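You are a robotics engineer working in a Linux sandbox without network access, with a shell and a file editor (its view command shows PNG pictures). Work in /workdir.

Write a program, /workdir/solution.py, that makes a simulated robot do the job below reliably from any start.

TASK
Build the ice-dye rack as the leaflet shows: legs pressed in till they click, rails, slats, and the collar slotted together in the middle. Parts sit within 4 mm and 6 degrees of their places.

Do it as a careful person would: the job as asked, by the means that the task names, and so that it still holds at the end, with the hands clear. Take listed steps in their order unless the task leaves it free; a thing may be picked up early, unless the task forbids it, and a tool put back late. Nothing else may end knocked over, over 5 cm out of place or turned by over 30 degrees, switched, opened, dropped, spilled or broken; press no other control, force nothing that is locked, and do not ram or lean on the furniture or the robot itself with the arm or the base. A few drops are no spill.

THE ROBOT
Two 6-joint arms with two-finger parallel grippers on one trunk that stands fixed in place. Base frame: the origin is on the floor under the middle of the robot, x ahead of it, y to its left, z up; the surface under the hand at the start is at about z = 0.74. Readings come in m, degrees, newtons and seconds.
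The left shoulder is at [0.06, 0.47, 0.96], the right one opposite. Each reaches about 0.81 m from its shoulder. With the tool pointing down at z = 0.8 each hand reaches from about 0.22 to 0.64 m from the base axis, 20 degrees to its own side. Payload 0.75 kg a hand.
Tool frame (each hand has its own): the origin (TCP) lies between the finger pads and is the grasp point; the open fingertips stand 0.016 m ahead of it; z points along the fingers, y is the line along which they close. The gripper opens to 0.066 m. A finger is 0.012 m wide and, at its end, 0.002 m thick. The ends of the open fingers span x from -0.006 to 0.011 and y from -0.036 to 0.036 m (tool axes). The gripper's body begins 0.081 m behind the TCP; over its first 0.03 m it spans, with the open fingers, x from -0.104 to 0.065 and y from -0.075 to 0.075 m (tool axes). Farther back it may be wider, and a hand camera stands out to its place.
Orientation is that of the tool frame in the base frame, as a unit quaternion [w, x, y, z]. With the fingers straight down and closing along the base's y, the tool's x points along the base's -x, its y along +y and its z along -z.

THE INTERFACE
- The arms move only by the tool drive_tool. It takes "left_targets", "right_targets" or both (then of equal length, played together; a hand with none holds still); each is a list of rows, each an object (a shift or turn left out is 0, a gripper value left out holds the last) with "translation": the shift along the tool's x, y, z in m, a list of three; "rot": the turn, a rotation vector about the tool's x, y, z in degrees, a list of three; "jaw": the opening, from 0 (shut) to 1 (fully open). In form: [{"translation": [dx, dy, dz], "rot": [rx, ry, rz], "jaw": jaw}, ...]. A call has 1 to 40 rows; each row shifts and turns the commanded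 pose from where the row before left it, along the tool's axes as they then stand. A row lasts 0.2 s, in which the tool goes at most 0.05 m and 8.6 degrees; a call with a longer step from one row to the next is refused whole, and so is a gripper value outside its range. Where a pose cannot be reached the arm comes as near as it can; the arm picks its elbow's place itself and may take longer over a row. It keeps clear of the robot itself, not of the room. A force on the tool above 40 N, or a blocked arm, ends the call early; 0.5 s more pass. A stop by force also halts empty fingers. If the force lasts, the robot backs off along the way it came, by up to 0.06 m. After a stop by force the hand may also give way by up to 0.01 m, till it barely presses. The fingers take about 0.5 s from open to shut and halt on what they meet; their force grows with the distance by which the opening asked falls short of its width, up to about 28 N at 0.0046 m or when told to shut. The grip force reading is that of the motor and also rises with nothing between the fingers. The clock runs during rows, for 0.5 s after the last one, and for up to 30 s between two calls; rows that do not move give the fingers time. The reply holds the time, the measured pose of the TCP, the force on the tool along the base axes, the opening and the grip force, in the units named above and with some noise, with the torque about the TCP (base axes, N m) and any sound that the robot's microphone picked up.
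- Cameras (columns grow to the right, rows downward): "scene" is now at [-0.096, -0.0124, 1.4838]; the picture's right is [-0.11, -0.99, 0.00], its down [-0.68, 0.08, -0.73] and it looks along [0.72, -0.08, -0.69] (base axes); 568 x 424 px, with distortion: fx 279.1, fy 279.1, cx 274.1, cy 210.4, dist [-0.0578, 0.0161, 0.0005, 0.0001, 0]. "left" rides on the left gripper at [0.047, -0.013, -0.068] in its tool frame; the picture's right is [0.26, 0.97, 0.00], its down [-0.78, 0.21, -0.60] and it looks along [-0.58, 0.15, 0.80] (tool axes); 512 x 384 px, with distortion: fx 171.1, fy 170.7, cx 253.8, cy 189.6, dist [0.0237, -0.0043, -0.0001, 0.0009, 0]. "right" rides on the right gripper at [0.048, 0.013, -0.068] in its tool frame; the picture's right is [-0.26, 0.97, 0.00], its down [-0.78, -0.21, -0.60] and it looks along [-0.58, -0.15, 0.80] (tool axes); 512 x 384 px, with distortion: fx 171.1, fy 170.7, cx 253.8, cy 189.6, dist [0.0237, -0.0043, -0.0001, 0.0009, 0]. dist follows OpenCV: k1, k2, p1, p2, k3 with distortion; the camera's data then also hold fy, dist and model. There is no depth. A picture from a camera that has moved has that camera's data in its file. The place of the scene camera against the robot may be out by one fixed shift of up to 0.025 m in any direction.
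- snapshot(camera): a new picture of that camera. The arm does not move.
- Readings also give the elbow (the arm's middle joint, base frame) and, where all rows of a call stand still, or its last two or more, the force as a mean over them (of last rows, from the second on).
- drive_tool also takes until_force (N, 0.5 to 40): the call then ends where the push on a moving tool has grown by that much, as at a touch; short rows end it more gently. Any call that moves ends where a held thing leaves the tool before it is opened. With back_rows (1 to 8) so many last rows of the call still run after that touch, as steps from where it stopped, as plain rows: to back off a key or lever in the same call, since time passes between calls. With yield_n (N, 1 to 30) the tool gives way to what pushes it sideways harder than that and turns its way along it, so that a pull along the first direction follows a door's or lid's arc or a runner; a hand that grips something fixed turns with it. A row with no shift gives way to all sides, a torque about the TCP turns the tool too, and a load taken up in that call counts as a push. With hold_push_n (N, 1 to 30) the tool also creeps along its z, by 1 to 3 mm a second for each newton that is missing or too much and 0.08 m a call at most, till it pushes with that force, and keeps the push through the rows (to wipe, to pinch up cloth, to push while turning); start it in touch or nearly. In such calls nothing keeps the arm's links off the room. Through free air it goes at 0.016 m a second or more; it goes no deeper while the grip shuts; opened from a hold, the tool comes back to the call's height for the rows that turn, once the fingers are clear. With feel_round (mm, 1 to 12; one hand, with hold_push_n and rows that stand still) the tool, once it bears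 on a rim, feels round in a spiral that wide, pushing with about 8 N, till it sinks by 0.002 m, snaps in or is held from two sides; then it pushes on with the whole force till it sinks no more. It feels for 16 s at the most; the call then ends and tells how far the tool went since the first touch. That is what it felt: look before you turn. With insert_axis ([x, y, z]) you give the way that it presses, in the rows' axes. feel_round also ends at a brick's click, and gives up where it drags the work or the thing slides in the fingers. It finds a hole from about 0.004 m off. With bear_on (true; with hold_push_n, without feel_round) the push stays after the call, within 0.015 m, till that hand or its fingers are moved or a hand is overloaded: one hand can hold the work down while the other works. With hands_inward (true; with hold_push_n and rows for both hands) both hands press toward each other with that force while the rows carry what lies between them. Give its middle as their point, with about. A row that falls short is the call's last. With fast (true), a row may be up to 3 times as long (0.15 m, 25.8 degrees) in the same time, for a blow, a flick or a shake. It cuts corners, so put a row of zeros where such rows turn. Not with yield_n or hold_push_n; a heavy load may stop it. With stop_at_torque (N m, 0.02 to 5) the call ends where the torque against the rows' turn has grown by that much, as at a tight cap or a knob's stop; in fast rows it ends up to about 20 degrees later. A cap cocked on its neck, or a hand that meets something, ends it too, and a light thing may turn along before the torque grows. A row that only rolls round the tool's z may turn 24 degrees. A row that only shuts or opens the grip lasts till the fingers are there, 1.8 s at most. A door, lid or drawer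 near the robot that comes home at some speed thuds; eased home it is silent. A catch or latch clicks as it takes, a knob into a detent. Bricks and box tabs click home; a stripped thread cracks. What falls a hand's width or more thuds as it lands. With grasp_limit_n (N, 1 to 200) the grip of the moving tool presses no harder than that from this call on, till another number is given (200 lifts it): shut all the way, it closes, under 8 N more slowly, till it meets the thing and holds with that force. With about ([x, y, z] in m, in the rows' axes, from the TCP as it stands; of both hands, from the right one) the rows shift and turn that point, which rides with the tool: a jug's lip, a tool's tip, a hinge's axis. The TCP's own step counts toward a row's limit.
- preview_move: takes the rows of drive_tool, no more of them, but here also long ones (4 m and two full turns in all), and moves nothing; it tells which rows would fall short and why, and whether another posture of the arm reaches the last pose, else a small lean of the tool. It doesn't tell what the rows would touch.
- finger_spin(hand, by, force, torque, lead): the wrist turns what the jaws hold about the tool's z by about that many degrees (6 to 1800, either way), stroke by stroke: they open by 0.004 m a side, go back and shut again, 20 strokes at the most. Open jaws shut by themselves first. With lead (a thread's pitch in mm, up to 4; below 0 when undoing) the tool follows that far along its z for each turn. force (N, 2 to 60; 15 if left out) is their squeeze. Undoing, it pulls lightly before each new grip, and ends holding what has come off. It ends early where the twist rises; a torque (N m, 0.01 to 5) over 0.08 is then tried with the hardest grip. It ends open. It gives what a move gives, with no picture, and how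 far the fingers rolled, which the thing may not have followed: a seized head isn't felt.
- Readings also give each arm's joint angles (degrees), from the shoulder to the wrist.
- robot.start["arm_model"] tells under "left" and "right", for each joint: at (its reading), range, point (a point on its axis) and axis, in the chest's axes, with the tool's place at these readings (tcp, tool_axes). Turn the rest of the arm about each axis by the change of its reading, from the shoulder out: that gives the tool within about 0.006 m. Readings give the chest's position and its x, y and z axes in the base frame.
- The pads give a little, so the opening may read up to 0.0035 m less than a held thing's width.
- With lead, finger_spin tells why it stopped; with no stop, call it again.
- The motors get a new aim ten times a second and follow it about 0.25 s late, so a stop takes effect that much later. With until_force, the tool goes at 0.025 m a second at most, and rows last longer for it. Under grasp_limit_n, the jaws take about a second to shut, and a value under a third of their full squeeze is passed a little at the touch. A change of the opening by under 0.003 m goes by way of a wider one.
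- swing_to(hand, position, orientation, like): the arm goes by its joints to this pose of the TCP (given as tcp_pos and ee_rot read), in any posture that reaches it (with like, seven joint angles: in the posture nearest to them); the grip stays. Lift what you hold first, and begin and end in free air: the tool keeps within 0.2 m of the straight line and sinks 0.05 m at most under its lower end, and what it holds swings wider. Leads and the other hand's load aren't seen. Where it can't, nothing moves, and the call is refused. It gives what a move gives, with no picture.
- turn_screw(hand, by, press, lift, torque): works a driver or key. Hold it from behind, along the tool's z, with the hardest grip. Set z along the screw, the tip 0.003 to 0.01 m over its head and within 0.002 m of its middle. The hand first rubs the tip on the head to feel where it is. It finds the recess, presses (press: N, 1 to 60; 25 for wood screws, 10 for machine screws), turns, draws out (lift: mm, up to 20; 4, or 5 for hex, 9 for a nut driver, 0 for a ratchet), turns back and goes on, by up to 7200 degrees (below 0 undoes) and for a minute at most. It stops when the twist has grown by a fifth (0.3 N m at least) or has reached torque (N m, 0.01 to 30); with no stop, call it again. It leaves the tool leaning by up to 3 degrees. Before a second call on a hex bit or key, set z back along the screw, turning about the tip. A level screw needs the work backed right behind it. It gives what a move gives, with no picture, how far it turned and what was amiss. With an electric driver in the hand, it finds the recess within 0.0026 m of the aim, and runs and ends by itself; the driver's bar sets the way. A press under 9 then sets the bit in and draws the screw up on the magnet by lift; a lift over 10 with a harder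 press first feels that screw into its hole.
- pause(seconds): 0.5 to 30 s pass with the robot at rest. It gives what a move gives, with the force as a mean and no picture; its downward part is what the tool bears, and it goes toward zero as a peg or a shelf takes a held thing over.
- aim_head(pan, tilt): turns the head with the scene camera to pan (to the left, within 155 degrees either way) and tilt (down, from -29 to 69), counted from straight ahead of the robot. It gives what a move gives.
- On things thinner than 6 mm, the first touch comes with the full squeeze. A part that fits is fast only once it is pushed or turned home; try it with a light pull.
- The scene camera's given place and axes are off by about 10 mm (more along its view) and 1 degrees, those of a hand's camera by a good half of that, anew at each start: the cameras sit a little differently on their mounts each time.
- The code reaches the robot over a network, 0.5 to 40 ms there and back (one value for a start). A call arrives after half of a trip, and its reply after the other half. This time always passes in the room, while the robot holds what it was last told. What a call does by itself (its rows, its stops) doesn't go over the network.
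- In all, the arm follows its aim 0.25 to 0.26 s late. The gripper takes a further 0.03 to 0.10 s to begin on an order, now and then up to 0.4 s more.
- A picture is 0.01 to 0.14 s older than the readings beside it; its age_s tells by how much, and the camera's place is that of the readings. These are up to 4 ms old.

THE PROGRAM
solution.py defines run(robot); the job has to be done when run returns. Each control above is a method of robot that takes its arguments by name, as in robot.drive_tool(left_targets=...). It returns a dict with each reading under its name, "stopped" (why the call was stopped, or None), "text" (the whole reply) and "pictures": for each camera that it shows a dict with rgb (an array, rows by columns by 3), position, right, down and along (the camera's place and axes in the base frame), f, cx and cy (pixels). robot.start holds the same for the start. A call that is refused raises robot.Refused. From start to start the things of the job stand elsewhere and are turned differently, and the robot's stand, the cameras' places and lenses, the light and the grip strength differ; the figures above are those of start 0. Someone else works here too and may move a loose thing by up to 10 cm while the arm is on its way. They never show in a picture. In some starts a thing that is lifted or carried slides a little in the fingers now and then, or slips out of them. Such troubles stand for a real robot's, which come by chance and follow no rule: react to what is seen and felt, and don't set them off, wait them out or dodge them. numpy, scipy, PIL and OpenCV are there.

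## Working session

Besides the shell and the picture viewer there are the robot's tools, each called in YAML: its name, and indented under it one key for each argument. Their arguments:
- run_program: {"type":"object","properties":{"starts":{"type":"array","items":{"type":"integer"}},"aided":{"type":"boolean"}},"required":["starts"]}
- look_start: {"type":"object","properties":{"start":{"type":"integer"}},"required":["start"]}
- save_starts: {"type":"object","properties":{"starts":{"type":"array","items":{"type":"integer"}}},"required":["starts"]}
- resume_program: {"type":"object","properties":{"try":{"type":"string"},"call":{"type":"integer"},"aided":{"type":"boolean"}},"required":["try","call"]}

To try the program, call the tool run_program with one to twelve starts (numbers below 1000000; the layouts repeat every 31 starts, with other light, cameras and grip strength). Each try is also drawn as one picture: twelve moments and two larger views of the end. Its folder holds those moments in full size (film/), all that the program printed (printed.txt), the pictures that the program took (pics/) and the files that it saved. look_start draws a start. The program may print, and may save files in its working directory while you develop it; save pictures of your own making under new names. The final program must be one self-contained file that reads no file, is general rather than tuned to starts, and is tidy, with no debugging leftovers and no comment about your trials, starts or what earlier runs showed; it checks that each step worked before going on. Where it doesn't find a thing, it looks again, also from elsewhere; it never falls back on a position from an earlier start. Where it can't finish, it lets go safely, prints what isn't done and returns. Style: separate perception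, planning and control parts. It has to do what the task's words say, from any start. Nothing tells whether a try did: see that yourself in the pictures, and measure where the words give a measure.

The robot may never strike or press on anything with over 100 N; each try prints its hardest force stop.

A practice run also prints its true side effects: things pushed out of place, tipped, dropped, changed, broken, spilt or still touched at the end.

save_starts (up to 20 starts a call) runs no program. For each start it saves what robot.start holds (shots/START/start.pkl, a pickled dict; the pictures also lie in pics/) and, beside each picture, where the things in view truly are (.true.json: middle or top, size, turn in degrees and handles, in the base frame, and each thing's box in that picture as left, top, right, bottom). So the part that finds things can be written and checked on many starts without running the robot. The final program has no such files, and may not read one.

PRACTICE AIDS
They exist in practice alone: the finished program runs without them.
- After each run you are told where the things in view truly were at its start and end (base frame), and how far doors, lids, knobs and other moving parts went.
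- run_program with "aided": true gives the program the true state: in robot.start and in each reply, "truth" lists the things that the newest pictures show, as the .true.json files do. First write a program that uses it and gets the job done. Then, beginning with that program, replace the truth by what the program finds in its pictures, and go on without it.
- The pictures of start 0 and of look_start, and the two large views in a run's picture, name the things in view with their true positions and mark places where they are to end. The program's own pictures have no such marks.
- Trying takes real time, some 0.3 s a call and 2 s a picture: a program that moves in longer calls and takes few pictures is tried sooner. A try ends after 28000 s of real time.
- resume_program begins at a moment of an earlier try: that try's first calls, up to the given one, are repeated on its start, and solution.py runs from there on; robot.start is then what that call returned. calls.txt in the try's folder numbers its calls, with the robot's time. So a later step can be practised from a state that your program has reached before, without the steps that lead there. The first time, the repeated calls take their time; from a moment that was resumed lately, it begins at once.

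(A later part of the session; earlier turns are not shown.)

```bash
cd /workdir && sed -n 78,215p src/f_sight.py
```

```text
        gradient = J.T @ (weight * rest) + information[:, 6] * step[6]
        share = information[:6, 6] / (information[6, 6] + 1 / prior[6, 6])
        self.information = information[:6, :6] - np.outer(share, information[6, :6])
        self.pull = gradient[:6] - share * gradient[6]
        hits = (np.abs(rest) < 0.9) * ramp(quality, 0.1, 0.35)
        worth = edges.weight.clip(0, 1) * np.where(edges.rim, 1, 0.3)
        self.score = float(hits @ worth / (worth.sum() + 3))
        ways = edges.normal[edges.rim] * np.sqrt(worth[edges.rim])[:, None]
        met, every = ways.T @ (ways * hits[edges.rim, None]) + 2 * np.eye(2), ways.T @ ways + 2 * np.eye(2)
        self.balance = float(np.linalg.eigvals(np.linalg.solve(every, met)).real.min())
        return step[:6], float(np.abs(J[:, :6] @ step[:6]).max())


class View:
    """One picture, taken by the camera called name, at work on the belief."""

    def __init__(self, belief, name, data):
        self.belief, self.name, self.picture = belief, name, Picture(data)
        self.rng = np.random.default_rng(int(self.picture.rgb[::40, ::40].sum()))
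        self.matches = {}
        self._aim()
        if name in HANDS:
            belief.age(name)
            self._fit_fingers()
        self._mask_robot()

    def _located(self):
        return self.belief.camera(self.name, self.picture.given)

    def _aim(self):
        self.camera = self._located()[0]
        self.inward = inv(self.camera)

    def _expect(self, thing):
        T, J = self.belief.relative(self.belief.locate(thing), self._located())
        return T, J @ self.belief.P @ J.T

    def _fuse(self, thing, T, information, pull, floor):
        """Takes in a measured pose of thing; floor is the covariance that no picture gets below."""
        turn = both(self.camera[:3, :3]).T
        soften = np.linalg.inv(np.eye(6) + information @ floor)

        def predict():
            camera = self._located()
            placed, J = self.belief.relative(self.belief.locate(thing), camera)
            return inv(camera[0]) @ placed, both(camera[0][:3, :3]).T @ J

        self.belief.fuse(predict, self.inward @ T, turn @ soften @ information @ turn.T, turn @ soften @ pull)
        self._aim()

    def _accept(self, thing, match):
        reach = norm(match.pose[:3, 3] - self.camera[:3, 3])
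        floor = spread(2.0, 0.3) if match.shape.colour == 'grey' else spread(0.12 + 0.8 * reach, 0.1)
        self._fuse(thing, match.pose, match.information, match.pull, floor)

    def _fit_fingers(self):
        """The open fingers' outline tells how the camera sits on the hand. It has more contrast than their inner edges."""
        def contrast(match):
            edges = match.edges.subset(match.edges.rim)
            outside, inside = (sample(self.picture.level, edges.uv + side * edges.normal) for side in (2, -2))
            return np.average((outside - inside).clip(0, 1.2), weights=edges.weight + 1e-6) * (match.score > 0.7)

        T, S = self._expect(self.name)
        doubt, shape = math.sqrt(np.trace(S[:3, :3])), make_fingers(round(self.belief.gap[self.name] / MM, 1))
        if self.belief.gap[self.name] > 0.025 and doubt > 0.25 * MM:
            first, best = doubt > 3 * MM, None
            for widen in (1, 2, 2, 0.4, 0.4, 0.1, 0.4, 0.1) if first else (1,):
                match = Match(self, shape, best.pose if best and widen < 1 else T, S * widen, covered=False)
                best = max(filter(None, (best, match.good and match)), key=contrast, default=None)
            if best and best.score > (0.8 if first else 0.7):
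                self._accept(self.name, best)

    def _mask_robot(self):
        """cover masks what the robot may hide; busy adds the other hand's fingers, which hide things only behind them."""
        belief, picture = self.belief, self.picture
        cover, busy = np.zeros((2, picture.height, picture.width), np.uint8)
        cube = np.array(list(itertools.product((-1, 1), repeat=3)))
        self.hands = []
        for hand in HANDS:
            tool, gap = belief.pose(hand), round(belief.gap[hand] / MM)
            if hand == self.name:
                for hull in make_fingers(gap).hulls:
                    picture.paint(cover, apply(self.inward @ tool, hull))
                continue
            self.hands.append((make_gripper(gap), tool))
            blur = min(0.02, 1.5 * math.sqrt(np.trace(self._expect(hand)[1][:3, :3]) / 3))
            for hull in make_gripper(gap).hulls:
                picture.paint(busy, apply(self.inward, (apply(tool, hull)[:, None] + cube * blur).reshape(-1, 3)))
            joints = belief.arms[hand].chain(belief.q[hand] + belief.error(hand)[Arm.OFFSETS])[2]
            for a, b in ((joints[1] - EZ * 0.12, joints[1]), joints[1:3], joints[2:4]):
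                picture.paint(cover, apply(self.inward, np.vstack([a + cube * (0.035 + blur), b + cube * (0.035 + blur)])))
        self.cover = cv2.dilate(cover, np.ones((7, 7), np.uint8)) > 0
        self.busy = self.cover | (busy > 0)

    def in_front(self, shape, T, others):
        """Those of the others, in the camera's frame, that may hide a part of the shape at T."""
        eye, near = self.camera[:3, 3], []
        reach = norm(T[:3, 3] - eye)
        for other, placed in others:
            along = np.clip((placed[:3, 3] - eye) @ (T[:3, 3] - eye) / reach ** 2, 0, 1)
            if norm(eye + along * (T[:3, 3] - eye) - placed[:3, 3]) < other.radius + shape.radius:
                near.append((other, self.inward @ placed))
        return near

    def _blockers(self, part):
        belief = self.belief
        return self.hands + [(p.shape, belief.pose(p)) for p in belief.parts
                             if p is not part and p is not belief.board and not p.lost]

    def _near(self, part):
        point = apply(self.inward, self.belief.pose(part)[:3, 3])
        return self.name == 'scene' or (norm(point) < 0.32 + part.shape.radius and point[2] > -part.shape.radius)

    def align(self):
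        """While a hand's camera is still far off, lays all known parts onto the picture together."""
        belief = self.belief
        parts = [p for p in belief.parts[1:] if not p.lost and p.parent not in HANDS and self._near(p)]
        for _ in range(2):
            sets = [(Edges(self.picture, p.shape, self.inward @ belief.pose(p), cover=self.busy), belief.pose(p)) for p in parts]
            sets = [(edges, placed) for edges, placed in sets if edges.rim.sum() > 12]
            if not sets:
                return
            anchor = next(p for p in (belief.pan, belief.board, *parts) if not p.lost)
            T, S = self._expect(anchor)
            motions = [image_motion(self.picture, self.camera, apply(self.inward @ placed, edges.local), T[:3, 3])
                       for edges, placed in sets]
            if np.median((np.concatenate(motions) @ square_root(S)).std(2)) * math.sqrt(6) < 4:
                return
            found = nudged(T, best_overlay([edges for edges, _ in sets], motions, square_root(S), self.rng, 5000))
            self._fuse(anchor, found, np.linalg.inv(0.12 * S + spread(1, 0.3)), np.zeros(6), np.zeros((6, 6)))

    def track(self, parts):
        """Refits known parts. One that should show but doesn't is looked for close by, and else counts as lost."""
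        belief = self.belief
        for part in parts:
            in_own_shade = part.parent == self.name and part.kind == 'slat'
            if not part.sightings or in_own_shade or not self._near(part):
                continue
```

```bash
cd /workdir && sed -n 1,330p src/g_plan.py
```

```text
# ======================================================================================
# Planning, part 1: where the parts belong, and the ways to hold them
# ======================================================================================
class Seat:
    """A place T for a part, in the frame of base: the pan, or None for the room.

    The part is free above the height entry and guided below the height guided; step counts as on the leaflet.
    """
    PLAY = {'leg': (0.25, 0.25, 0.3, 0.4, 0.4, 90), 'rail': (0.5, 0.5, 0.3, 1.0, 0.2, 0.3), 'slat': (90, 0.4, 0.3, 1.0, 0.3, 0.3),
            'long wall': (90, 90, 0.4, 1.0, 0.3, 90), 'short wall': (90, 90, 0.5, 1.5, 0.5, 90)}

    def __init__(self, kind, T, base=None, step=0, entry=0.0, guided=0.0):
        self.kind, self.T, self.base, self.step, self.entry, self.guided = kind, T, base, step, entry, guided

    def grip(self):
        """How closely the seat fixes its part, as an information matrix in the frame of base."""
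        play = np.array(self.PLAY[self.kind])
        return np.linalg.inv(spread(play[:3], play[3:], self.T[:3, :3]))

    def nearest(self, T):
        """Of the seated poses that look alike, the one that is turned most like T."""
        return min(self.T @ symmetries(self.kind), key=lambda seated: norm(difference(seated, T)[3:]))


def leaflet_seats(pan):
    steps = [('leg', itertools.product((-105, 105), (-68, 68)), 29.5, 0, 13.4, 9),
             ('rail', [(0, -68), (0, 68)], 60.7, 0, 12.3, 7),
             ('slat', [(36 * k, 0) for k in range(-2, 3)], 69.7, 90, 8, 7),
             ('long wall', [(0, -46), (0, 46)], 95.7, 0, 0, 0),
             ('short wall', [(-66, 0), (66, 0)], 95.7, 90, 40, 14)]
    return [Seat(kind, flat_pose(x * MM, y * MM, z * MM, yaw * DEG), pan, step, entry * MM, guided * MM)
            for step, (kind, places, z, yaw, entry, guided) in enumerate(steps, 2) for x, y in places]


@functools.lru_cache(maxsize=None)
def symmetries(kind):
    """The turns that leave a part looking the same."""
    return np.array([flat_pose(0, 0, 0, a * DEG) for a in range(0, 360, 15 if kind == 'leg' else 180)])


class Grasp:
    """The tool's pose T in a part's frame, the direction it comes from, and the width between the fingers in mm.

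    Fingers that close from a start askew to T turn the part square to themselves. Each of the slacks
    is an opening beyond the width, with its price.
    """

    def __init__(self, T, approach, width, cost=0.0, slacks=((22, 0.0), (11, 0.3)), start=None):
        self.T, self.approach, self.width, self.cost, self.slacks = T, approach, width, cost, slacks
        self.start = T if start is None else start

    def askew(self, angle):
        """The same grasp, begun with the tool rolled about the part's length."""
        pivot = apply(self.T, (0.002, 0, 0.008))
        start = pose(pivot, rot(EX * angle)) @ pose(-pivot) @ self.T
        return Grasp(self.T, self.approach, self.width, self.cost + 0.8 + 2 * abs(angle), self.slacks, start)


def grasp_family(approach, closing, width, depth, sites, cost=0.0, **options):
    """Grasps through each site at several leans, with the fingertips' lowest corner depth mm beyond the site."""
    upright = np.array([cross(closing, approach), closing, approach]).T
    for site, lean in itertools.product(sites, np.arange(-45, 46, 15) * DEG):
        R = upright @ rot(EY * lean)
        advance = (depth - 8 * abs(math.sin(lean))) / math.cos(lean)
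        origin = np.array(site) + R @ (-2, 0, advance - 16)
        off_centre = norm(np.array(site) - approach * (site @ approach)) / 70
        yield Grasp(pose(origin * MM, R), approach, width, cost + 0.6 * (lean / (45 * DEG)) ** 2 + 0.7 * off_centre ** 2, **options)


def grasp_sites(kind):
    """The arguments of grasp_family for each side that a kind of part may rest on."""
    def along(places, z=0.0):
        return [np.array([x, 0, z]) for x in sorted({sign * x for x in places for sign in (1, -1)})]

    return {
        'leg': [(-EZ, EY, 18, 13, [EZ * 8]), (EX, EY, 18, 6.5, [EZ * z for z in (-24, -12, 0, 12)])],
        'slat': [(-EZ, EY, 12, 4, along((0, 20, 40, 52)))],
        'rail': [(-EZ, EY, 18, 4, along((0, 18, 36, 54, 72), -4)), (EZ, EY, 18, 6, along((18, 54))),
                 (EY, EZ, 22, 6, along((18, 54)))],
        'long wall': [(-EZ, EY, 10, 10, along((0, 20, 40), 8)), (EZ, EY, 10, 10, along((0, 45), -8)),
                      (EY, EZ, 40, 3, along((0, 22, 44)))],
        'short wall': [(-EZ, EY, 10, 8, along((0, 15, 30, 58), 10)), (EZ, EY, 10, 10, along((0, 25), -8)),
                       (EY, EZ, 40, 3, along((0, 24)))],
        'pan': [(-EZ, EY, 2.4, 6, [np.array([x, 98.6, 4]) for x in (-60, -30, 0, 30, 60)]),
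                (-EZ, EX, 2.4, 6, [np.array([133.5, y, 4]) for y in (-30, 0, 30)])]}[kind]


@functools.lru_cache(maxsize=None)
def grasps_for(kind):
    """Every grasp that can set a kind of part down."""
    return [grasp for family in grasp_sites(kind) for grasp in grasp_family(*family)]


@functools.lru_cache(maxsize=None)
def picks_for(kind):
    """Adds the grasps for parts that lie awkwardly: with the hand turned round, askew, or by a wall's end tooth."""
    grasps = list(grasps_for(kind))
    grasps += [grasp for approach, closing, *rest in grasp_sites(kind) if not approach[2]
               for grasp in grasp_family(approach, -closing, *rest, cost=0.3)]
    if kind not in ('leg', 'pan'):
        grasps += [grasp.askew(angle * DEG) for grasp in grasps_for(kind) for angle in (-30, -15, 15, 30)
                   if grasp.approach[2] and grasp.T[:3, 2] @ grasp.approach > 0.8]
    if kind in ('long wall', 'short wall'):
        width, middle, up = (18.35, 80.8, 1) if kind == 'long wall' else (16.35, 59.8, -1)
        sites = [np.array([x, 0, z * up]) for x in (-middle, middle) for z in (10, 14, 17, 21)]
        teeth = [grasp for closing in (EX, -EX) for grasp in grasp_family(EY, closing, width, 3.5, sites, 1.0, slacks=((7, 0.0),))]
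        grasps += [grasp for grasp in teeth if distance(make_fingers(width + 7), grasp.T, SHAPES[kind], np.eye(4)) > MM]
    return grasps


# ======================================================================================
# Planning, part 2: reach, clearance, and the choice of hands and grasps
# ======================================================================================
HOVER = 45 * MM
SHORTFALL = collections.defaultdict(lambda: 4.5 * MM, slat=7.5 * MM, rail=7 * MM)  # how much too shallow a grasp may be
HANDOVER_COST, RELAY_COST, DRAG_COST = 2.0, 2.0, 1.5


class Way:
    """One way for a hand to hold a part at a pose: the grasp, the symmetry it is turned by, the room around it."""

    def __init__(self, hand, grasp, symmetry, cost, opening=0.0):
        self.hand, self.grasp, self.symmetry, self.cost, self.opening = hand, grasp, symmetry, cost, opening

    def tool(self, T):
        return T @ self.symmetry @ self.grasp.T

    def backed_off(self, T, gap):
        """The open hand, gap short of the grasp."""
        return T @ self.symmetry @ self.grasp.start @ pose(-gap * self.grasp.approach @ self.grasp.T[:3, :3])


class Spot:
    """All ways for one hand to hold a part that rests at T. Clearance is worked out only when asked for.

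    To pick the part the hand comes straight down; to place it, it also has to reach lift higher.
    """

    def __init__(self, planner, hand, part, T, grasps, lift=None):
        self.planner, self.hand, self.part, self.T, self.grasps = planner, hand, part, T, grasps
        self.turns = symmetries(part.kind)
        frames = T @ self.turns
        held = frames[None] @ np.array([g.T for g in grasps])[:, None]
        self.tools = tools = frames[None] @ np.array([g.start for g in grasps])[:, None] if lift is None else held
        raised = tools + pose(EZ * (lift or 0.01)) - np.eye(4)
        down = np.array([g.approach for g in grasps]) @ frames[:, 2, :3].T < -0.85 if lift is None else tools[..., 2, 2] < -0.58
        self.costs = np.maximum(planner.strain(hand, tools), planner.strain(hand, raised))
        self.costs[~down | (np.abs(held[..., 2, 1]) > (0.14 if part.kind == 'leg' else 0.5))] = np.inf
        self.bounds, self.known = self.costs.min(1), {}

    def best(self, index):
        """The cheapest clear way with that grasp, or None."""
        if index not in self.known:
            best, grasp = None, self.grasps[index]
            for turn in np.argsort(self.costs[index]):
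                cost = self.costs[index, turn]
                if not cost < (best.cost if best else np.inf):
                    break
                for extra, price in grasp.slacks:
                    room = self.planner.room(self.tools[index, turn], min(66, grasp.width + extra), self.part)
                    total = cost + price + 1.5 * ramp(room, 8 * MM, 1.5 * MM)
                    if room > 1.5 * MM and total < (best.cost if best else np.inf):
                        best = Way(self.hand, grasp, self.turns[turn], total, min(66, grasp.width + extra))
                    if room > 8 * MM:
                        break
            self.known[index] = best
        return self.known[index]


class Held:
    """Stands in for a Spot once the part is in the hand: there is just the one grasp."""

    def __init__(self, hand, grasp):
        self.hand, self.grasps, self.bounds = hand, [grasp], np.zeros(1)

    def best(self, index):
        return Way(self.hand, self.grasps[index], np.eye(4), 0.0)


class Plan:
    """Pick by one way and place by another; with a handover, the part meets the taker at the pose meeting."""

    def __init__(self, cost, part=None, seat=None, pick=None, place=None, taker=None, meeting=None):
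        self.cost, self.part, self.seat = cost, part, seat
        self.pick, self.place, self.taker, self.meeting = pick, place, taker, meeting


NO_PLAN = Plan(np.inf)


def cheapest(plans):
    return min(plans, key=lambda plan: plan.cost, default=NO_PLAN)


class Planner:
    SPINE = np.array([[0.002, 0, 0.008, 1], [0, 0, -0.03, 1], [0, 0, -0.105, 1], [0, 0, -0.2, 1]])
    GIRTH = np.array([0.008, 0.026, 0.07, 0.045])

    def __init__(self, belief, gone=(), filled=()):
        """It can suppose that some parts are gone, and that some seats are filled."""
        self.belief, self.gone, self.filled = belief, gone, filled
        self.mishaps = collections.Counter()

    def strain(self, hand, tools):
        """How awkward tool poses are for an arm; infinite where it can't take them."""
        arm = self.belief.arms[hand]
        q = arm.rough_reading(tools, self.belief.error(hand))
        outward = np.sin(q[..., 1] + arm.UPPER_LEAN) * np.sin(q[..., 0]) * arm.links[0] * np.sign(arm.shoulder[1])
        cost = (ramp(q[..., 2], 62 * DEG, 31 * DEG) ** 2 + ramp(q[..., 4], 35 * DEG, 18 * DEG)
                + 0.3 * (q[..., 3] / math.pi) ** 2 + 0.3 * (q[..., 5] / math.pi) ** 4
                + (hand == 'left') * 3 * ramp(outward, -0.02, 0.02))
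        leeway, gap = np.minimum(q - arm.limits[:, 0], arm.limits[:, 1] - q).min(-1), arm.body_gap(q)
        possible = (q[..., 2] > 31 * DEG) & (q[..., 4] > 18 * DEG) & (leeway > 1.5 * DEG) & (gap > 4 * MM)
        return np.where(possible, cost + 1.5 * ramp(leeway, 7 * DEG, 1.5 * DEG) + 1.5 * ramp(gap, 25 * MM, 4 * MM), np.inf)

    def gap_to_things(self, shape, T, without, beyond, give=6 * MM):
        """The gap between a shape and everything on the table. The table and the board count as lower by give."""
        belief = self.belief
        lowest = float((shape.wire @ T[2, :3]).min() + T[2, 3])
        gap = min(beyond, lowest - TABLE + give)
        bodies = [(part.shape, belief.pose(part), 0) for part in belief.things() if part not in (*without, *self.gone)]
        bodies += [(SHAPES[seat.kind], self.goal(seat), 0) for seat in self.filled]
        if not belief.board.lost:
            board = belief.pose(belief.board)
            bodies += [(belief.board.shape, shifted(board, -EZ * give), 0), (FITTINGS, board, 3 * MM), (LEAFLET, board, -10 * MM)]
        for other, placed, grace in bodies:
            if lowest - (other.corners @ placed[2, :3]).max() - placed[2, 3] < beyond:
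                gap = min(gap, distance(shape, T, other, placed, beyond - min(grace, 0)) + grace)
        return gap

    def room(self, tool, opening, part):
        return self.gap_to_things(make_gripper(round(opening)), tool, [part], 9 * MM, SHORTFALL[part.kind] + 2 * MM)

    def goal(self, seat):
        """Where a part has to go. A short wall goes where the long walls' slots really are."""
        T, slots = self.belief.pose(seat.base) @ seat.T, self.slots(seat)
        if len(slots) == 2:
            a, b = sorted(slots.values(), key=lambda slot: slot[0])
            return T @ flat_pose(*(a + b)[:2] / 2, 0, math.atan2(b[1] - a[1], b[0] - a[0]))
        return T

    def slots(self, seat):
        """For a short wall's seat: where in its frame each long wall has its slot."""
        walls = [wall for wall in self.belief.of_kind('long wall') if wall.seat and seat.base and seat.kind == 'short wall']
        return {wall: min((apply(inv(seat.T) @ wall.local, EX * x) for x in (-0.066, 0.066)), key=norm) for wall in walls}

    def off_seat(self, part, seat):
        """The distance and the angle between a part and its seat."""
        own = inv(self.belief.pose(seat.base) @ seat.T) @ self.belief.pose(part)
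        if part.kind == 'leg':
            return norm(own[:3, 3]), angle_between(own[:3, 2], EZ)
        sides = [pose(R=rot(EX * k * math.pi / 2)) for k in range(4 if part.kind == 'slat' else 1)]
        return norm(own[:3, 3]), min(norm(rotvec((own @ side @ turn)[:3, :3])) for side in sides for turn in symmetries(part.kind))

    def can_ease(self, part, seat):
        """Whether a part is so near its seat that it can be slid there without being lifted out."""
        x, y, z = apply(inv(self.belief.pose(seat.base) @ seat.T), self.belief.pose(part)[:3, 3]) / MM
        along, across, above = {'slat': (20, 1.8, 3.5), 'long wall': (12, 8, 4), 'short wall': (10, 10, 17)}.get(part.kind, (0, 0, 0))
        return not part.lost and abs(x) < along and abs(y) < across and abs(z) < above and self.off_seat(part, seat)[1] < 9 * DEG

    def over_pan(self, part):
        centre = apply(inv(self.belief.pose(self.belief.pan)), self.belief.pose(part)[:3, 3])
        return (np.abs(centre[:2]) < self.belief.pan.shape.half[:2]).all()

    def spots(self, part, T=None):
        return [Spot(self, hand, part, self.belief.pose(part) if T is None else T, picks_for(part.kind)) for hand in HANDS]

    def choose(self, parts, seat):
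        """The cheapest plan that brings one of the parts to the seat, or nearer to it."""
        sources, best = {part: self.spots(part) for part in parts}, NO_PLAN
        for method, worth_trying in ((self.direct, 0), (self.transfer, HANDOVER_COST), (self.relay, RELAY_COST + 2), (self.detour, 9)):
            for part in parts:
                if best.cost > worth_trying:
                    plan = copy.copy(method(part, sources[part], seat))
                    plan.cost += (part.sightings < 2) + 2 * self.covered(part)
                    best = cheapest([best, plan])
        return best

    def covered(self, part):
        """Whether another loose part lies on this one."""
        T = self.belief.pose(part)
        return any(distance(part.shape, shifted(T, EZ * 0.01), other.shape, self.belief.pose(other)) < -2 * MM
                   for other in self.belief.loose() if self.belief.pose(other)[2, 3] > T[2, 3] + 3 * MM)

    def easiest_pick(self, part):
        """A clear way to take a part, or None."""
        options = [(spot.bounds[i] + spot.grasps[i].cost, spot, i) for spot in self.spots(part) for i in np.flatnonzero(np.isfinite(spot.bounds))]
        return next(filter(None, (spot.best(i) for _, spot, i in sorted(options, key=lambda option: option[0]))), None)

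    def make_room(self, part):
        """A plan that takes away a loose part that keeps the hands from this one."""
        belief = self.belief
        others = [other for other in belief.loose() if other is not part]
        way = Planner(belief, gone=others).easiest_pick(part)
        if not way:
            return NO_PLAN
        hand, T = make_gripper(round(way.opening)), way.backed_off(belief.pose(part), 0)
        return cheapest(self.aside(other, self.spots(other), belief.pose(other)[:2, 3], [apply(T, hand.wire)])
                        for other in others if distance(hand, T, other.shape, belief.pose(other)) < 5 * MM)

    def shut_in(self, seats):
        """The loose parts that no hand could take any more once the seats before theirs are filled."""
        loose = self.belief.loose()
        steps = {seat.kind: seat.step for seat in seats}
        return [part for part in loose if part.kind in steps and not
                Planner(self.belief, loose, [seat for seat in seats if seat.step < steps[part.kind]]).easiest_pick(part)]

    def direct(self, part, sources, seat):
        """The cheapest plan in which one hand takes the part from one of the sources to the seat."""
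        best = NO_PLAN
        for source in sources:
            target = Spot(self, source.hand, part, self.goal(seat), source.grasps, seat.entry + 0.008)
            prices = np.array([g.cost + self.mishaps[part, g] for g in source.grasps])
            bounds = source.bounds + target.bounds + prices
            for index in np.argsort(bounds):
                if not bounds[index] < best.cost:
                    break
                place = target.best(index)
                pick = place and source.best(index)
                if pick and pick.cost + place.cost + prices[index] < best.cost:
                    best = Plan(pick.cost + place.cost + prices[index], part, seat, pick, place)
        return best

    def transfer(self, part, sources, seat):
        """As direct, or by way of the other hand."""
        best = self.direct(part, sources, seat)
        for source in sources:
            if best.cost > HANDOVER_COST:
```

```bash
cd /workdir && sed -n 330,540p src/g_plan.py; sed -n 213,226p src/f_sight.py
```

```text
            if best.cost > HANDOVER_COST:
                target = Spot(self, OTHER[source.hand], part, self.goal(seat), grasps_for(part.kind), seat.entry + 0.008)
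                best = self._by_handover(part, source, target, seat, best)
        return best

    def relay(self, part, sources, seat, method=None):
        """A plan that stands the part where a new grasp takes it on to the seat; its cost is that of both moves."""
        places = self.free_places(part, np.eye(3), (0.38, self.goal(seat)[1, 3] / 2))
        return self._by_way_of(places, part, sources, seat, method or self.direct, self.direct)

    def detour(self, part, sources, seat):
        """As relay, but the part changes hands on the way there, or is laid down on any side and changes hands later."""
        near = 0.40, math.copysign(0.28, self.belief.pose(part)[1, 3])
        laid = [self._by_way_of(self.free_places(part, R, near), part, sources, seat, self.direct, self.transfer) for R in RESTING[part.kind]]
        return cheapest(laid + [self.relay(part, sources, seat, self.transfer)])

    def _by_way_of(self, places, part, sources, seat, there, onward):
        best, least = NO_PLAN, RELAY_COST + HANDOVER_COST * (self.transfer in (there, onward))
        for price, place in itertools.islice(places, 14):
            if least + 2 * price > best.cost - 1.5 * (least > RELAY_COST):
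                break
            first = there(part, sources, place)
            if RELAY_COST + price + first.cost < best.cost:
                first.cost += RELAY_COST + price + onward(part, self.spots(part, place.T), seat).cost
                best = cheapest([best, first])
        return best

    def aside(self, part, sources, near, keep_out=()):
        """A plan that sets the part down on the board close to near, upright if that can be."""
        keep_out = [apply(self.belief.pose(self.belief.pan), self.belief.pan.shape.corners), *keep_out]
        for R in RESTING[part.kind]:
            best = NO_PLAN
            for price, place in itertools.islice(self.free_places(part, R, near, keep_out), 25):
                if price > best.cost:
                    break
                plan = self.direct(part, sources, place)
                if price + plan.cost < best.cost:
                    best = Plan(price + plan.cost, part, place, plan.pick, plan.place)
            if best.pick:
                return best
        return NO_PLAN

    def free_places(self, part, R, near, keep_out=()):
        """Prices and seats, cheapest first, at which the part, turned by R, rests on the board or in the pan."""
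        belief, cell, origin = self.belief, 0.004, np.array([0.1, -0.8])
        board, pan = belief.pose(belief.board), belief.pose(belief.pan)

        def cover(outlines):
            mask = np.zeros((400, 200), np.uint8)
            for points in outlines:
                cv2.fillConvexPoly(mask, cv2.convexHull(np.round((points[:, :2] - origin) / cell).astype(np.int32)), 1)
            return mask

        def depth(mask, points):
            return sample(cv2.distanceTransform(mask, cv2.DIST_L2, 3), (points - origin) / cell) * cell

        outlines = [apply(board, hull) for hull in FITTINGS.hulls + LEAFLET.hulls] + [apply(pan, hull) for hull in belief.pan.shape.hulls[:-1]]
        outlines += [apply(belief.pose(p), p.shape.corners) for p in belief.things() if p not in (part, belief.pan)]
        length, width, height = np.abs(R) @ part.shape.half
        x, y, yaw = (a.ravel() for a in np.meshgrid(np.arange(0.25, 0.72, 0.012), np.arange(-0.56, 0.5, 0.012),
                                                    np.arange(0, 180, 15 if length > width else 180) * DEG))
        centres = np.c_[x, y]
        spines = centres[:, None] + np.c_[np.cos(yaw), np.sin(yaw)][:, None] * np.linspace(-1, 1, 9)[:, None] * (length - width)
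        clear = depth(1 - cover(outlines + list(keep_out)), spines).min(1) - width
        borne = depth(cover([apply(board, belief.board.shape.corners)]), spines[:, 1:-1]).min(1) > width + 0.006
        prices = 1.5 * ramp(clear, 0.035, 0.012) + 2 * np.linalg.norm(centres - near, axis=1)
        prices[~borne | (clear < 0.012)] = np.inf
        while np.isfinite(prices.min()):
            i = prices.argmin()
            in_pan = (np.abs(apply(inv(pan), (x[i], y[i], pan[2, 3]))) < belief.pan.shape.half).all()
            floor = pan[2, 3] + PAN_FLOOR if in_pan else pan[2, 3] - belief.pan.shape.half[2]
            yield prices[i], Seat(part.kind, flat_pose(x[i], y[i], floor + height, yaw[i]) @ pose(R=R))
            prices[(np.linalg.norm(centres - centres[i], axis=1) < 0.04) & (np.abs(wrap(2 * (yaw - yaw[i]))) < 70 * DEG)] = np.inf

    def in_the_way(self, T):
        """The loose parts that the pan would sweep up on its way to T."""
        belief = self.belief
        stations = [blend(belief.pose(belief.pan), T, share) for share in (0.25, 0.5, 0.75, 1)]
        return [part for part in belief.loose()
                if min(distance(part.shape, belief.pose(part), belief.pan.shape, at) for at in stations) < 8 * MM]

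    def pan_place(self, seats):
        """Where on the board the pan should stand so that the arms reach its open seats with ease."""
        belief, pan = self.belief, self.belief.pan
        now, board = belief.pose(pan), belief.pose(belief.board)
        supply = {kind: 'left' if sum(belief.pose(p)[1, 3] for p in belief.loose(kind)) > 0 else 'right' for kind in COUNTS}

        def effort(T, seat):
            part, grasps = belief.of_kind(seat.kind)[0], grasps_for(seat.kind)[:7 if seat.kind == 'leg' else None]
            prices = np.array([grasp.cost for grasp in grasps])
            return min(8, *((Spot(self, hand, part, T @ seat.T, grasps, seat.entry + 0.008).bounds + prices).min()
                            + 1.2 * (hand != supply[seat.kind]) for hand in HANDS))

        best = sum(effort(now, seat) for seat in seats), now
        for shift in itertools.product(np.arange(-0.18, 0.1, 0.02), np.arange(-0.12, 0.13, 0.015), [0]):
            T = shifted(now, shift)
            on_board = (np.abs(apply(inv(board) @ T, pan.shape.corners)[:, :2]) < belief.board.shape.half[:2] + 0.008).all()
            if on_board and T[0, 3] < 0.52 and all(distance(pan.shape, blend(now, T, share), FITTINGS, board) > least
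                                                  for share, least in ((1, 6 * MM), (0.5, 0))):
                cost = DRAG_COST + 8 * norm(shift) + len(self.in_the_way(T)) * 0.7 + sum(effort(T, seat) for seat in seats)
                best = min(best, (cost, T), key=lambda item: item[0])
        return best[1]

    def _by_handover(self, part, source, target, seat, best):
        givers, takers = np.flatnonzero(np.isfinite(source.bounds)), np.flatnonzero(np.isfinite(target.bounds))
        if not len(givers) or not len(takers):
            return best
        turns = symmetries(part.kind)
        a = (np.array([source.grasps[i].T for i in givers]) @ self.SPINE.T)[:, :3]
        b = (turns[None] @ np.array([target.grasps[i].T for i in takers])[:, None] @ self.SPINE.T)[..., :3, :]
        apart = np.linalg.norm(a[:, None, None, :, :, None] - b[None, :, :, :, None, :], axis=3)
        apart = (apart - self.GIRTH[:, None] - self.GIRTH).min((-1, -2))
        prices = [np.array([spot.bounds[i] + spot.grasps[i].cost + self.mishaps[part, spot.grasps[i]] for i in rows])
                  for spot, rows in ((source, givers), (target, takers))]
        bounds = HANDOVER_COST + prices[0][:, None, None] + prices[1][None, :, None] + 1.5 * ramp(apart, 0.04, 0.0)
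        bounds[apart < -0.006] = np.inf
        checks = 0
        for flat in np.argsort(bounds, axis=None):
            i, j, k = np.unravel_index(flat, bounds.shape)
            if not bounds[i, j, k] < best.cost or checks > 250:
                break
            pick = source.best(givers[i])
            place = pick and target.best(takers[j])
            if not place:
                continue
            cost = bounds[i, j, k] + pick.cost - source.bounds[givers[i]] + place.cost - target.bounds[takers[j]]
            taker = Way(target.hand, place.grasp, turns[k], 0.0, place.grasp.width + 20)
            if cost < best.cost:
                checks += 1
                price, meeting = self._meeting(part, pick, taker)
                if cost + price < best.cost:
                    best = Plan(cost + price, part, seat, pick, place, taker, meeting)
        return best

    def _meeting(self, part, giver, taker):
        """The price and the pose of the best place in the air at which both hands can hold the part."""
        held, coming = giver.grasp.T, taker.tool(np.eye(4))
        side = unit(held[:3, 2] - coming[:3, 2]) * (-1 if giver.hand == 'left' else 1)
        common = held[:3, 2] + coming[:3, 2]
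        common = unit(common if norm(common) > 0.05 else cross(side, held[:3, 1] + 0.01))
        if norm(cross(side, common)) < 0.9:
            return np.inf, None
        frame = np.array([cross(side, -common), side, -common])
        poses = np.array([pose((x, 0, 0.97), rot(EY * -pitch * DEG) @ frame) for x in (0.34, 0.4) for pitch in (0, 25, 50, 75)])
        backed = taker.backed_off(np.eye(4), HOVER)
        costs = self.strain(giver.hand, poses @ held) + np.maximum(*(self.strain(taker.hand, poses @ T) for T in (coming, backed)))
        if not np.isfinite(costs.min()):
            return np.inf, None
        shapes = make_gripper(round(giver.grasp.width + 20)), make_gripper(round(taker.opening))
        leaving = shifted(held, -HOVER / 2 * giver.grasp.approach)
        gap = min(distance(shapes[0], A, shapes[1], B, 0.03)
                  for A, B in ((held, coming), (held, blend(coming, backed, 0.5)), (leaving, coming)))
        return (np.inf if gap < 7 * MM else costs.min() + 1.5 * ramp(gap, 0.025, 0.007)), poses[costs.argmin()]

    def viewpoints(self, point, reach):
        """Hands and tool poses whose camera looks at a point from reach away: the easiest, then unlike ones."""
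        options = []
        for hand, turn, pitch in itertools.product(HANDS, (0, -60, 60), (-15, 0, 15, 30)):
            arm = self.belief.arms[hand]
            heading = math.atan2(*(point - arm.shoulder)[1::-1]) + turn * DEG
            R = rot(EZ * heading) @ rot(EY * -pitch * DEG) @ TOOL_DOWN
            camera = pose(R=R) @ arm.mount
            T = pose(point - camera[:3, 2] * reach - camera[:3, 3], R)
            options.append([float(self.strain(hand, T)) + (pitch + 15) / 40 + abs(turn) / 300, hand, T, heading])
        while True:
            best = min(options, key=lambda option: option[0])
            if not np.isfinite(best[0]):
                return
            if self.gap_to_things(make_gripper(66), best[2], [], 0.03) > 0.025:
                yield best[1], best[2]
                for option in options:
                    option[0] += 1.5 * ramp(abs(wrap(option[3] - best[3])), 70 * DEG, 0)
            best[0] = np.inf

    def way_in(self):
        """If the left arm stands beyond the airer's post: joint readings that draw it back under the bar, and in."""
        belief, arm, q = self.belief, self.belief.arms['left'], self.belief.q['left']
        post = math.atan2(*(apply(belief.pose(belief.board), AIRER_POST) - arm.shoulder)[1::-1])
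        clear, on_edge = max(q[0], post + 23 * DEG), np.array([0, 12, -90]) * DEG
        wrists = [rot(EZ * waist) @ (reach, 0, 0.235) for waist, reach in
                  ((clear, 0.42), (clear, 0.3), (clear, 0.18), (clear, 0.07), (-10 * DEG, 0.07), (-10 * DEG, 0.15))]
        joints = [q] + [arm.inverse(pose(arm.shoulder + wrist + EZ * arm.links[2])) for wrist in wrists]
        return [np.r_[each[:3], on_edge] for each in joints if q[0] > post]

    def route(self, hand, q_goal):
        """Joint readings that lead a hand and its load to q_goal, raised on the way as far as needed."""
        belief = self.belief
        arm, q_now, error = belief.arms[hand], belief.q[hand], belief.error(hand)
        bodies = [(make_gripper(2 * round(belief.gap[hand] / MM / 2)), np.eye(4))]
        bodies += [(part.shape, part.local) for part in belief.parts if part.parent == hand and not part.lost]
        other = make_gripper(66), belief.pose(OTHER[hand])
        count = int(np.clip(np.abs(q_goal - q_now).max() / (6 * DEG), 3, 16))
        best = np.inf, None
        for lift in np.array([0, 3, 6, 10, 14, 19, 25]) * DEG:
            corners = [arm.raised(q_now, lift), arm.raised(q_goal, lift)]
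            cost = lift / DEG * 0.01
            for q in np.linspace(*corners, count + 1)[1:-1]:
                tool = arm.true_pose(q, error)[0]
                gap = min(min(self.gap_to_things(shape, tool @ T, [], 0.03), distance(shape, tool @ T, *other, 0.03))
                          for shape, T in bodies)
                cost += ramp(gap, 0.028, -0.01) ** 2 * 5
                if cost > best[0]:
                    break
            best = min(best, (cost, corners * int(lift > 0) + [q_goal]), key=lambda item: item[0])
            if best[0] < lift / DEG * 0.01 + 0.03:
                break
        return best[1]
            in_own_shade = part.parent == self.name and part.kind == 'slat'
            if not part.sightings or in_own_shade or not self._near(part):
                continue
            T, S = self._expect(part)
            match = Match(self, part.shape, T, S, self._blockers(part))
            if match.size < 12:
                continue
            in_plain_view = match.seen > (0.25 if part.parent in HANDS else 0.4)
            weak = part.seat and match.score < CLEAR_MARK[part.shape.colour] + 0.08
            if in_plain_view and not belief.is_fast(part) and (weak or not match.good or match.surprise > 5.5):
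                moved = belief.wander(part)
                wider = Match(self, part.shape, T, S + moved, self._blockers(part))
                if wider.clear and wider.score > match.score + (-0.05 if match.surprise > 5.5 else 0.08 * match.passable):
                    belief.loosen(part, moved)
```

```bash
cd /workdir && cat src/h_control.py src/z_debug.py; cat tmp/ed.py tmp/ev.sh tmp/seg.sh
```

```text
# ======================================================================================
# Control, part 1: soft joints, with friction fed forward and the rest corrected from the readings
# ======================================================================================
FULL_OPENING = 66.0


class Stopped(Exception):
    """The robot ended a move early."""


class Motion:
    """Drives the hands to true poses. Openings are in mm."""
    SAG = np.array([0, 0.18, 0.12, 0, 0.3, 0]) * DEG
    FRICTION, LOADED_FRICTION = np.array([[0.15, 0.5, 0.38, 0.17, 0.2, 0.15], [0, 0.08, 0, 0, 0, 0]]) * DEG
    MOST_STEPS = 80
    STIFFNESS = np.array([43, 265, 227, 10.4, 37, 10.4])

    def __init__(self, robot, belief):
        self.robot, self.belief = robot, belief
        self.sounds, self.pops = [], []
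        self.reply = robot.start
        self.aim = {hand: read_pose(robot.start, hand) for hand in HANDS}
        self.steps = dict.fromkeys(HANDS, np.inf)
        self.goal = dict(belief.q)
        self.side = {hand: np.zeros(6) for hand in HANDS}
        self.trim = {hand: np.zeros(6) for hand in HANDS}

    def _rows_to(self, hand, extra=0.0):
        """Rows that take the command to where it brings the joints to their goal, and extra beyond."""
        arm, load = self.belief.arms[hand], np.zeros(6)
        load[arm.PITCHES] = arm.load(self.goal[hand])
        lag = (self.FRICTION + self.LOADED_FRICTION * np.abs(load)) * self.side[hand] - self.SAG * load + self.trim[hand]
        start, end, rows = self.aim[hand], arm.forward(self.goal[hand] + lag + extra), []
        span = difference(end, start)
        count = max(1, math.ceil(max(norm(span[:3]) / 0.048, norm(span[3:]) / (8.4 * DEG))))
        self.steps[hand] += count
        for i in range(count):
            reached = blend(start, end, (i + 1) / count)
            step, self.aim[hand] = inv(self.aim[hand]) @ reached, reached
            rows.append({'translation': step[:3, 3].tolist(), 'rot': (rotvec(step[:3, :3]) / DEG).tolist()})
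        return rows

    def _rows_along(self, hand, path, pace):
        """Rows through a list of joint readings, at about pace metres a row."""
        arm, rows = self.belief.arms[hand], []
        for q in path:
            poses = [arm.forward(between) for between in np.linspace(self.goal[hand], q, 4)]
            spans = [difference(b, a) for a, b in zip(poses, poses[1:])]
            count = max(1, math.ceil(3 * max(max(norm(s[:3]) / pace, norm(s[3:]) / (7.5 * DEG)) for s in spans)))
            for between in np.linspace(self.goal[hand], q, count + 1)[1:]:
                self.side[hand] = (self.side[hand] + (between - self.goal[hand]) / (0.5 * DEG)).clip(-1, 1)
                self.goal[hand] = between
                rows += self._rows_to(hand)
        return rows

    def send(self, rows):
        """Plays each hand's rows."""
        count = max(map(len, rows.values()))
        for first in range(0, count, 40):
            targets = {hand + '_targets': (own + [{}] * count)[first:min(count, first + 40)] for hand, own in rows.items()}
            self._heed(self.robot.drive_tool(**targets), rows)

    def _heed(self, reply, hands):
        """Takes in the reply to a move. After one that ended early, the commands stand about where the hands are."""
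        self.reply = reply
        self.belief.read(reply)
        heard = re.findall(r'\w+', str(reply.get('heard', '')))
        self.sounds += heard
        if 'pop' in heard:
            self.pops.append(min((self.belief.pose(hand)[:3, 3] for hand in hands), key=lambda point: point[2]))
        trouble = reply['stopped'] or next((key for key in reply if 'out of reach' in key), None)
        if trouble:
            for hand in HANDS if reply['stopped'] else hands:
                self.aim[hand] = read_pose(reply, hand)
                self.steps[hand] = np.inf
                self._stand(hand)
            raise Stopped(trouble)

    def anchor(self, hand):
        """Rows are steps from a commanded pose that is never told. Now and then a swing in free air sets it anew."""
        if self.steps[hand] > self.MOST_STEPS or np.abs(self.goal[hand] - self.belief.q[hand]).max() > 3 * DEG:
            x, y, z, w = Rotation.from_matrix(self.aim[hand][:3, :3]).as_quat().tolist()
            with contextlib.suppress(self.robot.Refused):
                self._heed(self.robot.swing_to(hand=hand, position=self.aim[hand][:3, 3].tolist(), orientation=[w, x, y, z],
                                               like=list(self.reply[hand + '_joint angles'])), [hand])
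                self.steps[hand] = 0

    def _stand(self, hand):
        self.goal[hand], self.side[hand], self.trim[hand] = self.belief.q[hand], np.zeros(6), np.zeros(6)

    def follow(self, paths, opening=None, rest=1, pace=0.04):
        """Takes one hand or both through lists of joint readings."""
        rows = {hand: self._rows_along(hand, path, pace) + [{}] * rest for hand, path in paths.items()}
        if opening is not None:
            for own in rows.values():
                own[len(own) // 2] = dict(own[len(own) // 2], jaw=min(1.0, opening / FULL_OPENING))
        self.send(rows)

    def joints(self, hand, T):
        return self.belief.arms[hand].reading_for(T, self.belief.error(hand))

    def line(self, hand, T, opening=None, rest=0, pace=0.015):
        """A straight move."""
        start = self.belief.arms[hand].true_pose(self.goal[hand], self.belief.error(hand))[0]
        count = max(1, math.ceil(norm(T[:3, 3] - start[:3, 3]) / pace))
        self.follow({hand: [self.joints(hand, blend(start, T, (i + 1) / count)) for i in range(count)]}, opening, rest)

    def steer(self, hand, T, rest=0):
        """A short move that also makes up for half of what the joints missed of the last one."""
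        self.trim[hand] = (self.trim[hand] + 0.5 * (self.goal[hand] - self.belief.q[hand])).clip(-1.2 * DEG, 1.2 * DEG)
        self.line(hand, T, rest=rest)

    def upthrust(self, hand):
        return self.reply[hand + '_ft_force'][2]

    def forget_trim(self, hand):
        self.trim[hand] = np.zeros(6)

    def bear(self, hand, force, point):
        """Pushes straight down through a point with about force newtons, until the hand's next move."""
        _, axes, points = self.belief.arms[hand].chain(self.goal[hand] + self.belief.error(hand)[Arm.OFFSETS])
        self.send({hand: self._rows_to(hand, -force * cross(axes, point - points)[:, 2] / self.STIFFNESS) + [{}]})

    def relax(self, hand):
        """Takes the command back to where the hand is, so that it pushes nothing."""
        self._stand(hand)
        self.send({hand: self._rows_to(hand)})

    def grip(self, hand, opening):
        """Sets the fingers and returns the opening that they reach."""
        self.send({hand: [{'jaw': min(1.0, opening / FULL_OPENING)}]})
        return self.belief.gap[hand] / MM

    def rest(self, hand, rows=1):
        self.send({hand: [{}] * rows})


# ---------------- debug layer (never part of the final program) ----------------
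import pickle, time, os
np.set_printoptions(precision=1, suppress=True, linewidth=200)
KIND={'drip pan':'pan','notched rail':'rail','rack slat':'slat','rack leg':'leg','long collar wall':'long wall','short collar wall':'short wall'}
class Dbg:
    f=None; n=0; b=None; depth=0; truth=None; calls=[]; t=0
def say(*a):
    if Dbg.f is None: Dbg.f=open('debug.txt','w',buffering=1)
    print('%6.1f %4.0f'%(Dbg.t,time.process_time()),' '*Dbg.depth,*a,file=Dbg.f)
def name(x):
    if isinstance(x,Part): return '%s%d'%(x.kind[:2],(x.rows.start-66)//6)
    if isinstance(x,Way):
        G=x.grasp.T; return '%s[site %s%s lean %.0f open %.0f c%.1f]'%(x.hand[0],G[:3,3]*1000,'' if x.grasp.start is G else ' askew',math.degrees(math.asin(np.clip(cross(x.grasp.approach,G[:3,2])@G[:3,1],-1,1))),x.opening,x.cost)
    if isinstance(x,Seat): return 'seat(%s %.0f %.0f)'%(x.kind,*(x.T[:2,3]*1000))
    if isinstance(x,Plan): return 'plan c%.1f %s %s%s -> %s %s'%(x.cost,name(x.part),name(x.pick),' HANDOVER' if x.taker else '',name(x.place),name(x.seat))
    if hasattr(x,"matches"): return ""
    if isinstance(x,np.ndarray): return str(x[:3,3]*1000) if x.shape==(4,4) else str(x*1000)
    if isinstance(x,(tuple,list)): return '('+' '.join(map(name,x))+')'
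    if isinstance(x,float): return '%.4g'%x
    return '' if callable(x) else str(x)
def traced(cls,fn,quiet=False):
    if not hasattr(cls,fn): return
    orig=getattr(cls,fn)
    def wrapper(self,*a,**k):
        if not quiet: say('>',fn,*[name(x) for x in a])
        Dbg.depth+=1
        try: r=orig(self,*a,**k)
        finally: Dbg.depth-=1
        if r is not None or quiet: say('<',fn,*([name(x) for x in a] if quiet else []),'=',name(r))
        return r
    setattr(cls,fn,wrapper)
for fn in 'survey search rethink inspect confirm reseat review move deliver put_down unclick finish'.split(): traced(Builder,fn)
for fn in 'recover take hand_over drag_pan lower release let_go ease_in rake'.split(): traced(Skills,fn)
traced(Planner,'pan_place',True)
_accept=Builder.accept
def accept(self,part,seat,match):
    own=difference(self.belief.pose(part),self.belief.pose(seat.base)@seat.T); R=self.belief.pose(seat.base)[:3,:3]
    sh,tn=self.planner.off_seat(part,seat); say('ACCEPT?',name(part),R.T@own[:3]*1000,'%.1f mm %.1f deg'%(sh*1000,tn/DEG)); _accept(self,part,seat,match)
Builder.accept=accept
def _wrap_fit(fn):
    orig=getattr(Skills,fn)
    def w(self,part,seat,approach):
        r=None
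        try: r=orig(self,part,seat,approach); return r
        finally: say('DESCENDED',r,'h %.1f beside %.1f'%(approach.height()*1000,approach.beside()*1000),self.motion.sounds)
    setattr(Skills,fn,w)
_wrap_fit('fit'); _wrap_fit('stand')
_next=Builder.next_move
def next_move(self):
    if Dbg.t>CAP: say('TIME CAP'); return False
    try: return _next(self)
    except Stopped: raise
    except Exception:
        import traceback; say('STOPPED EXC',traceback.format_exc()); print('EXC',traceback.format_exc()[-600:]); raise
Builder.next_move=next_move
CAP=1500
_bear=Motion.bear
def bear(self,hand,force,point):
    a=self.belief.pose(hand); _bear(self,hand,force,point); say('bear',force,'moved',difference(self.belief.pose(hand),a)[:3]*1000,'F',np.array(self.reply[hand+'_ft_force']))
Motion.bear=bear
_finish=Builder.finish
def finish(self):
    _finish(self); dump()
    for p in self.belief.parts:
        if p.seat: say('END',name(p),name(p.seat),(p.local-p.seat.T)[:3,3]*1000)
Builder.finish=finish
traced(Motion,'grip',True)
_init=Builder.__init__
def init(self,robot):
    _init(self,robot); Dbg.b=self; os.makedirs('looks',exist_ok=True)
    pickle.dump({k:v for k,v in robot.start.items()},open('looks/start.pkl','wb'))
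Builder.__init__=init
def state(b):
    e,P,parts=b.errors.copy(),b.P.copy(),[dict(vars(p)) for p in b.parts]
    for d in parts:
        d.pop('shape'); d['parent']=b.parts.index(d['parent']) if isinstance(d['parent'],Part) else d['parent']
        d['seat']=d['seat'] and {k:v for k,v in vars(d['seat']).items() if k!='base'}
    return e,P.astype(np.float64),parts,dict(b.q),dict(b.gap),dict(b.seen_at)
_shoot=Eyes.shoot
def shoot(self,camera):
    r=self.robot.snapshot(camera=camera); Dbg.truth=r.get('truth'); return r['pictures'][camera]
Eyes.shoot=shoot
_study=Eyes.study
def study(self,camera,data,parts,search=()):
    b=self.belief; Dbg.n+=1
    ok,png=cv2.imencode('.png',np.asarray(data['rgb'],np.uint8))
    pickle.dump((state(b),camera,dict(data,rgb=png),[b.parts.index(p) for p in parts],list(search),Dbg.truth),open('looks/%03d.pkl'%Dbg.n,'wb'))
    before={p:inv(b.pose(camera))@b.pose(p) for p in parts if p.local is not None and camera in HANDS}
    v=_study(self,camera,data,parts,search); out=[]
    for p,m in v.matches.items():
        txt='%s:%.2f/%.1f%s'%(name(p),m.score,m.seen,'' if m.good else ' LOST' if p.lost else ' bad')
        if p in before and p in parts[:2]:
            d=difference(inv(b.pose(camera))@b.pose(p),before[p]); txt+=' d%s %s'%(d[:3]*1000,d[3:]/DEG)
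        out.append(txt)
    say('look',Dbg.n,camera,' '.join(out))
    return v
Eyes.study=study
_send=Motion.send
def send(self,rows):
    try: _send(self,rows)
    finally:
        rep=self.reply; Dbg.t=rep['t']
        Dbg.calls.append({k:v for k,v in rep.items() if k not in('truth','pictures','text')}|{'aim':dict(self.aim),'goal':dict(self.goal),'side':dict(self.side),'trim':dict(self.trim),'held':bool(self.belief.held()),'rows':{h:len(x) for h,x in rows.items()}})
        if rep['stopped']: say('STOPPED',rep['stopped'])
        if any('out of reach' in k for k in rep): say('STOPPED',rep['text'][:200].replace('\n',' '),[v for k,v in rep.items() if 'out of reach' in k])
        if rep.get('heard'): say('SOUND',repr(rep['heard']))
Motion.send=send
_anchor=Motion.anchor
def anchor(self,hand):
    r=self.reply; was=self.steps[hand]>self.MOST_STEPS; d=(self.goal[hand]-self.belief.q[hand])/DEG; _anchor(self,hand)
    if self.reply is not r or was: say('ANCHOR',hand,'adrift' if was else d,'refused' if self.reply is r else 'moved %s'%(difference(read_pose(self.reply,hand),read_pose(r,hand))[:3]*1000))
Motion.anchor=anchor
_steer=Motion.steer
def steer(self,hand,T,*a,**k):
    r=_steer(self,hand,T,*a,**k); d=difference(self.belief.pose(hand),T)
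    say('steer z%.1f err'%(T[2,3]*1000),d[:3]*1000,d[3:]/DEG,'F',np.array(self.reply[hand+'_ft_force'])); return r
Motion.steer=steer
def dump(): pickle.dump(Dbg.calls,open('calls.pkl','wb'))
def sub(f,a,b):
    f='/workdir/src/'+f; s=open(f).read(); assert s.count(a)==1,(f,a[:60],s.count(a)); open(f,'w').write(s.replace(a,b))
#!/bin/bash
# event counts per run: ev.sh runs/029*
for r in "$@"; do python3 - $r <<'E'
import sys,re,collections
L=open(sys.argv[1]+'/debug.txt').read().split('\n') if __import__('os').path.exists(sys.argv[1]+'/debug.txt') else []
cur=None;c=collections.Counter()
for l in L:
    m=re.search(r'> lower (\w\w)\d+ .*lean (-?\d+)',l)
    if m: cur=m[1]; lean=m[2]
    if 'DESCENDED False' in l or 'DESCENDED None' in l: c['D'+cur+(lean if cur=='le' else '')]+=1
    m=re.search(r'> (reseat|put_down|confirm) (\w\w)',l)
    if m and m[1]!='confirm': c[m[1][:2]+'-'+m[2]]+=1
    if 'take = False' in l: c['takeF']+=1
    if 'STOPPED' in l: c['STOP('+re.sub(r'.*\): ','',l.split('STOPPED')[1])[:22].strip()+')']+=1
    if '> search' in l: c['search']+=1
    if '> rethink' in l: c['rethink']+=1
    if "SOUND" in l and 'thud' in l: c['thud']+=1
    if "SOUND" in l and 'pop' in l: c['pop']+=1
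if L: print(sys.argv[1][5:],L[-2].split()[0],' '.join(f'{k}:{v}' for k,v in c.items() if (k,v)!=('search',1)))
E
done
#!/bin/bash
awk -v a=$2 -v b=$3 '$1>=a && $1<=b' /workdir/runs/$1/debug.txt | sed -E 's/^ *([0-9.]+) +[0-9]+ +/\1 /; s/ +/ /g; s/\[ /[/g' | cut -c1-${4:-130}
```

```bash
cd /workdir && for r in runs/03[14]* runs/029*; do awk '/> lower sh/{f=1} f&&/bear/{print FILENAME, $0} /DESCENDED/{if(f&&b)print FILENAME,$0; f=0;b=0} f&&/bear/{b=1}' $r/debug.txt | sed -E 's/runs\///; s/\/debug.txt//; s/ +/ /g' | cut -c1-120; done | head -90
```

```text
034_start225 668.9 61 bear 2 moved [-2.7 0.1 -4. ] F [0.7 0.6 5.3]
034_start225 669.8 61 bear 4 moved [-2.8 -0.3 -3.3] F [1.5 1.5 5.4]
034_start225 670.8 61 bear 8 moved [-4. -0.4 -3.5] F [ 1.5 0.2 12. ]
034_start225 670.8 61 DESCENDED True h 6.7 beside 10.3 []
034_start245 669.1 58 bear 2 moved [-3.2 0.4 -6.1] F [0.1 0.7 0.1]
034_start245 670.0 58 bear 4 moved [-3.2 -0.7 -2.7] F [ 2.5 -5.6 1.5]
034_start245 670.0 58 DESCENDED False h 34.2 beside 7.3 []
029_start167 105.9 29 bear 4 moved [-0. -0.6 -1. ] F [ 3. 5.1 13.6]
029_start167 105.9 29 DESCENDED True h -0.3 beside 0.5 ['snap']
029_start173 705.5 44 bear 2 moved [ 0.6 0.2 -0.6] F [ 4.2 2.6 13.3]
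029_start173 706.4 44 bear 4 moved [-0.1 -0. -0.1] F [ 2.4 1.4 12.1]
029_start173 706.4 44 DESCENDED False h 17.1 beside 1.5 []
029_start173 721.7 45 bear 2 moved [-2.1 -2.2 -5.4] F [1.8 1.6 2.3]
029_start173 722.6 45 bear 4 moved [-0.3 0.3 -0.7] F [0.9 0.8 4. ]
029_start173 722.6 45 DESCENDED False h 11.1 beside 1.3 []
029_start173 739.0 46 bear 2 moved [ 0.6 -0.2 -1.7] F [ 4.7 3.3 12.4]
029_start173 739.9 46 bear 4 moved [-0.3 -0.1 -0.1] F [ 2.1 -0.2 10.9]
029_start173 739.9 46 DESCENDED False h 15.4 beside 2.7 []
029_start173 757.0 46 bear 2 moved [ 0.2 0.2 -0.2] F [1.1 1.1 9.5]
029_start173 757.9 46 bear 4 moved [-0. 0.2 -0.1] F [ 2.1 1.1 14.9]
029_start173 757.9 46 DESCENDED False h 17.7 beside 0.9 []
```

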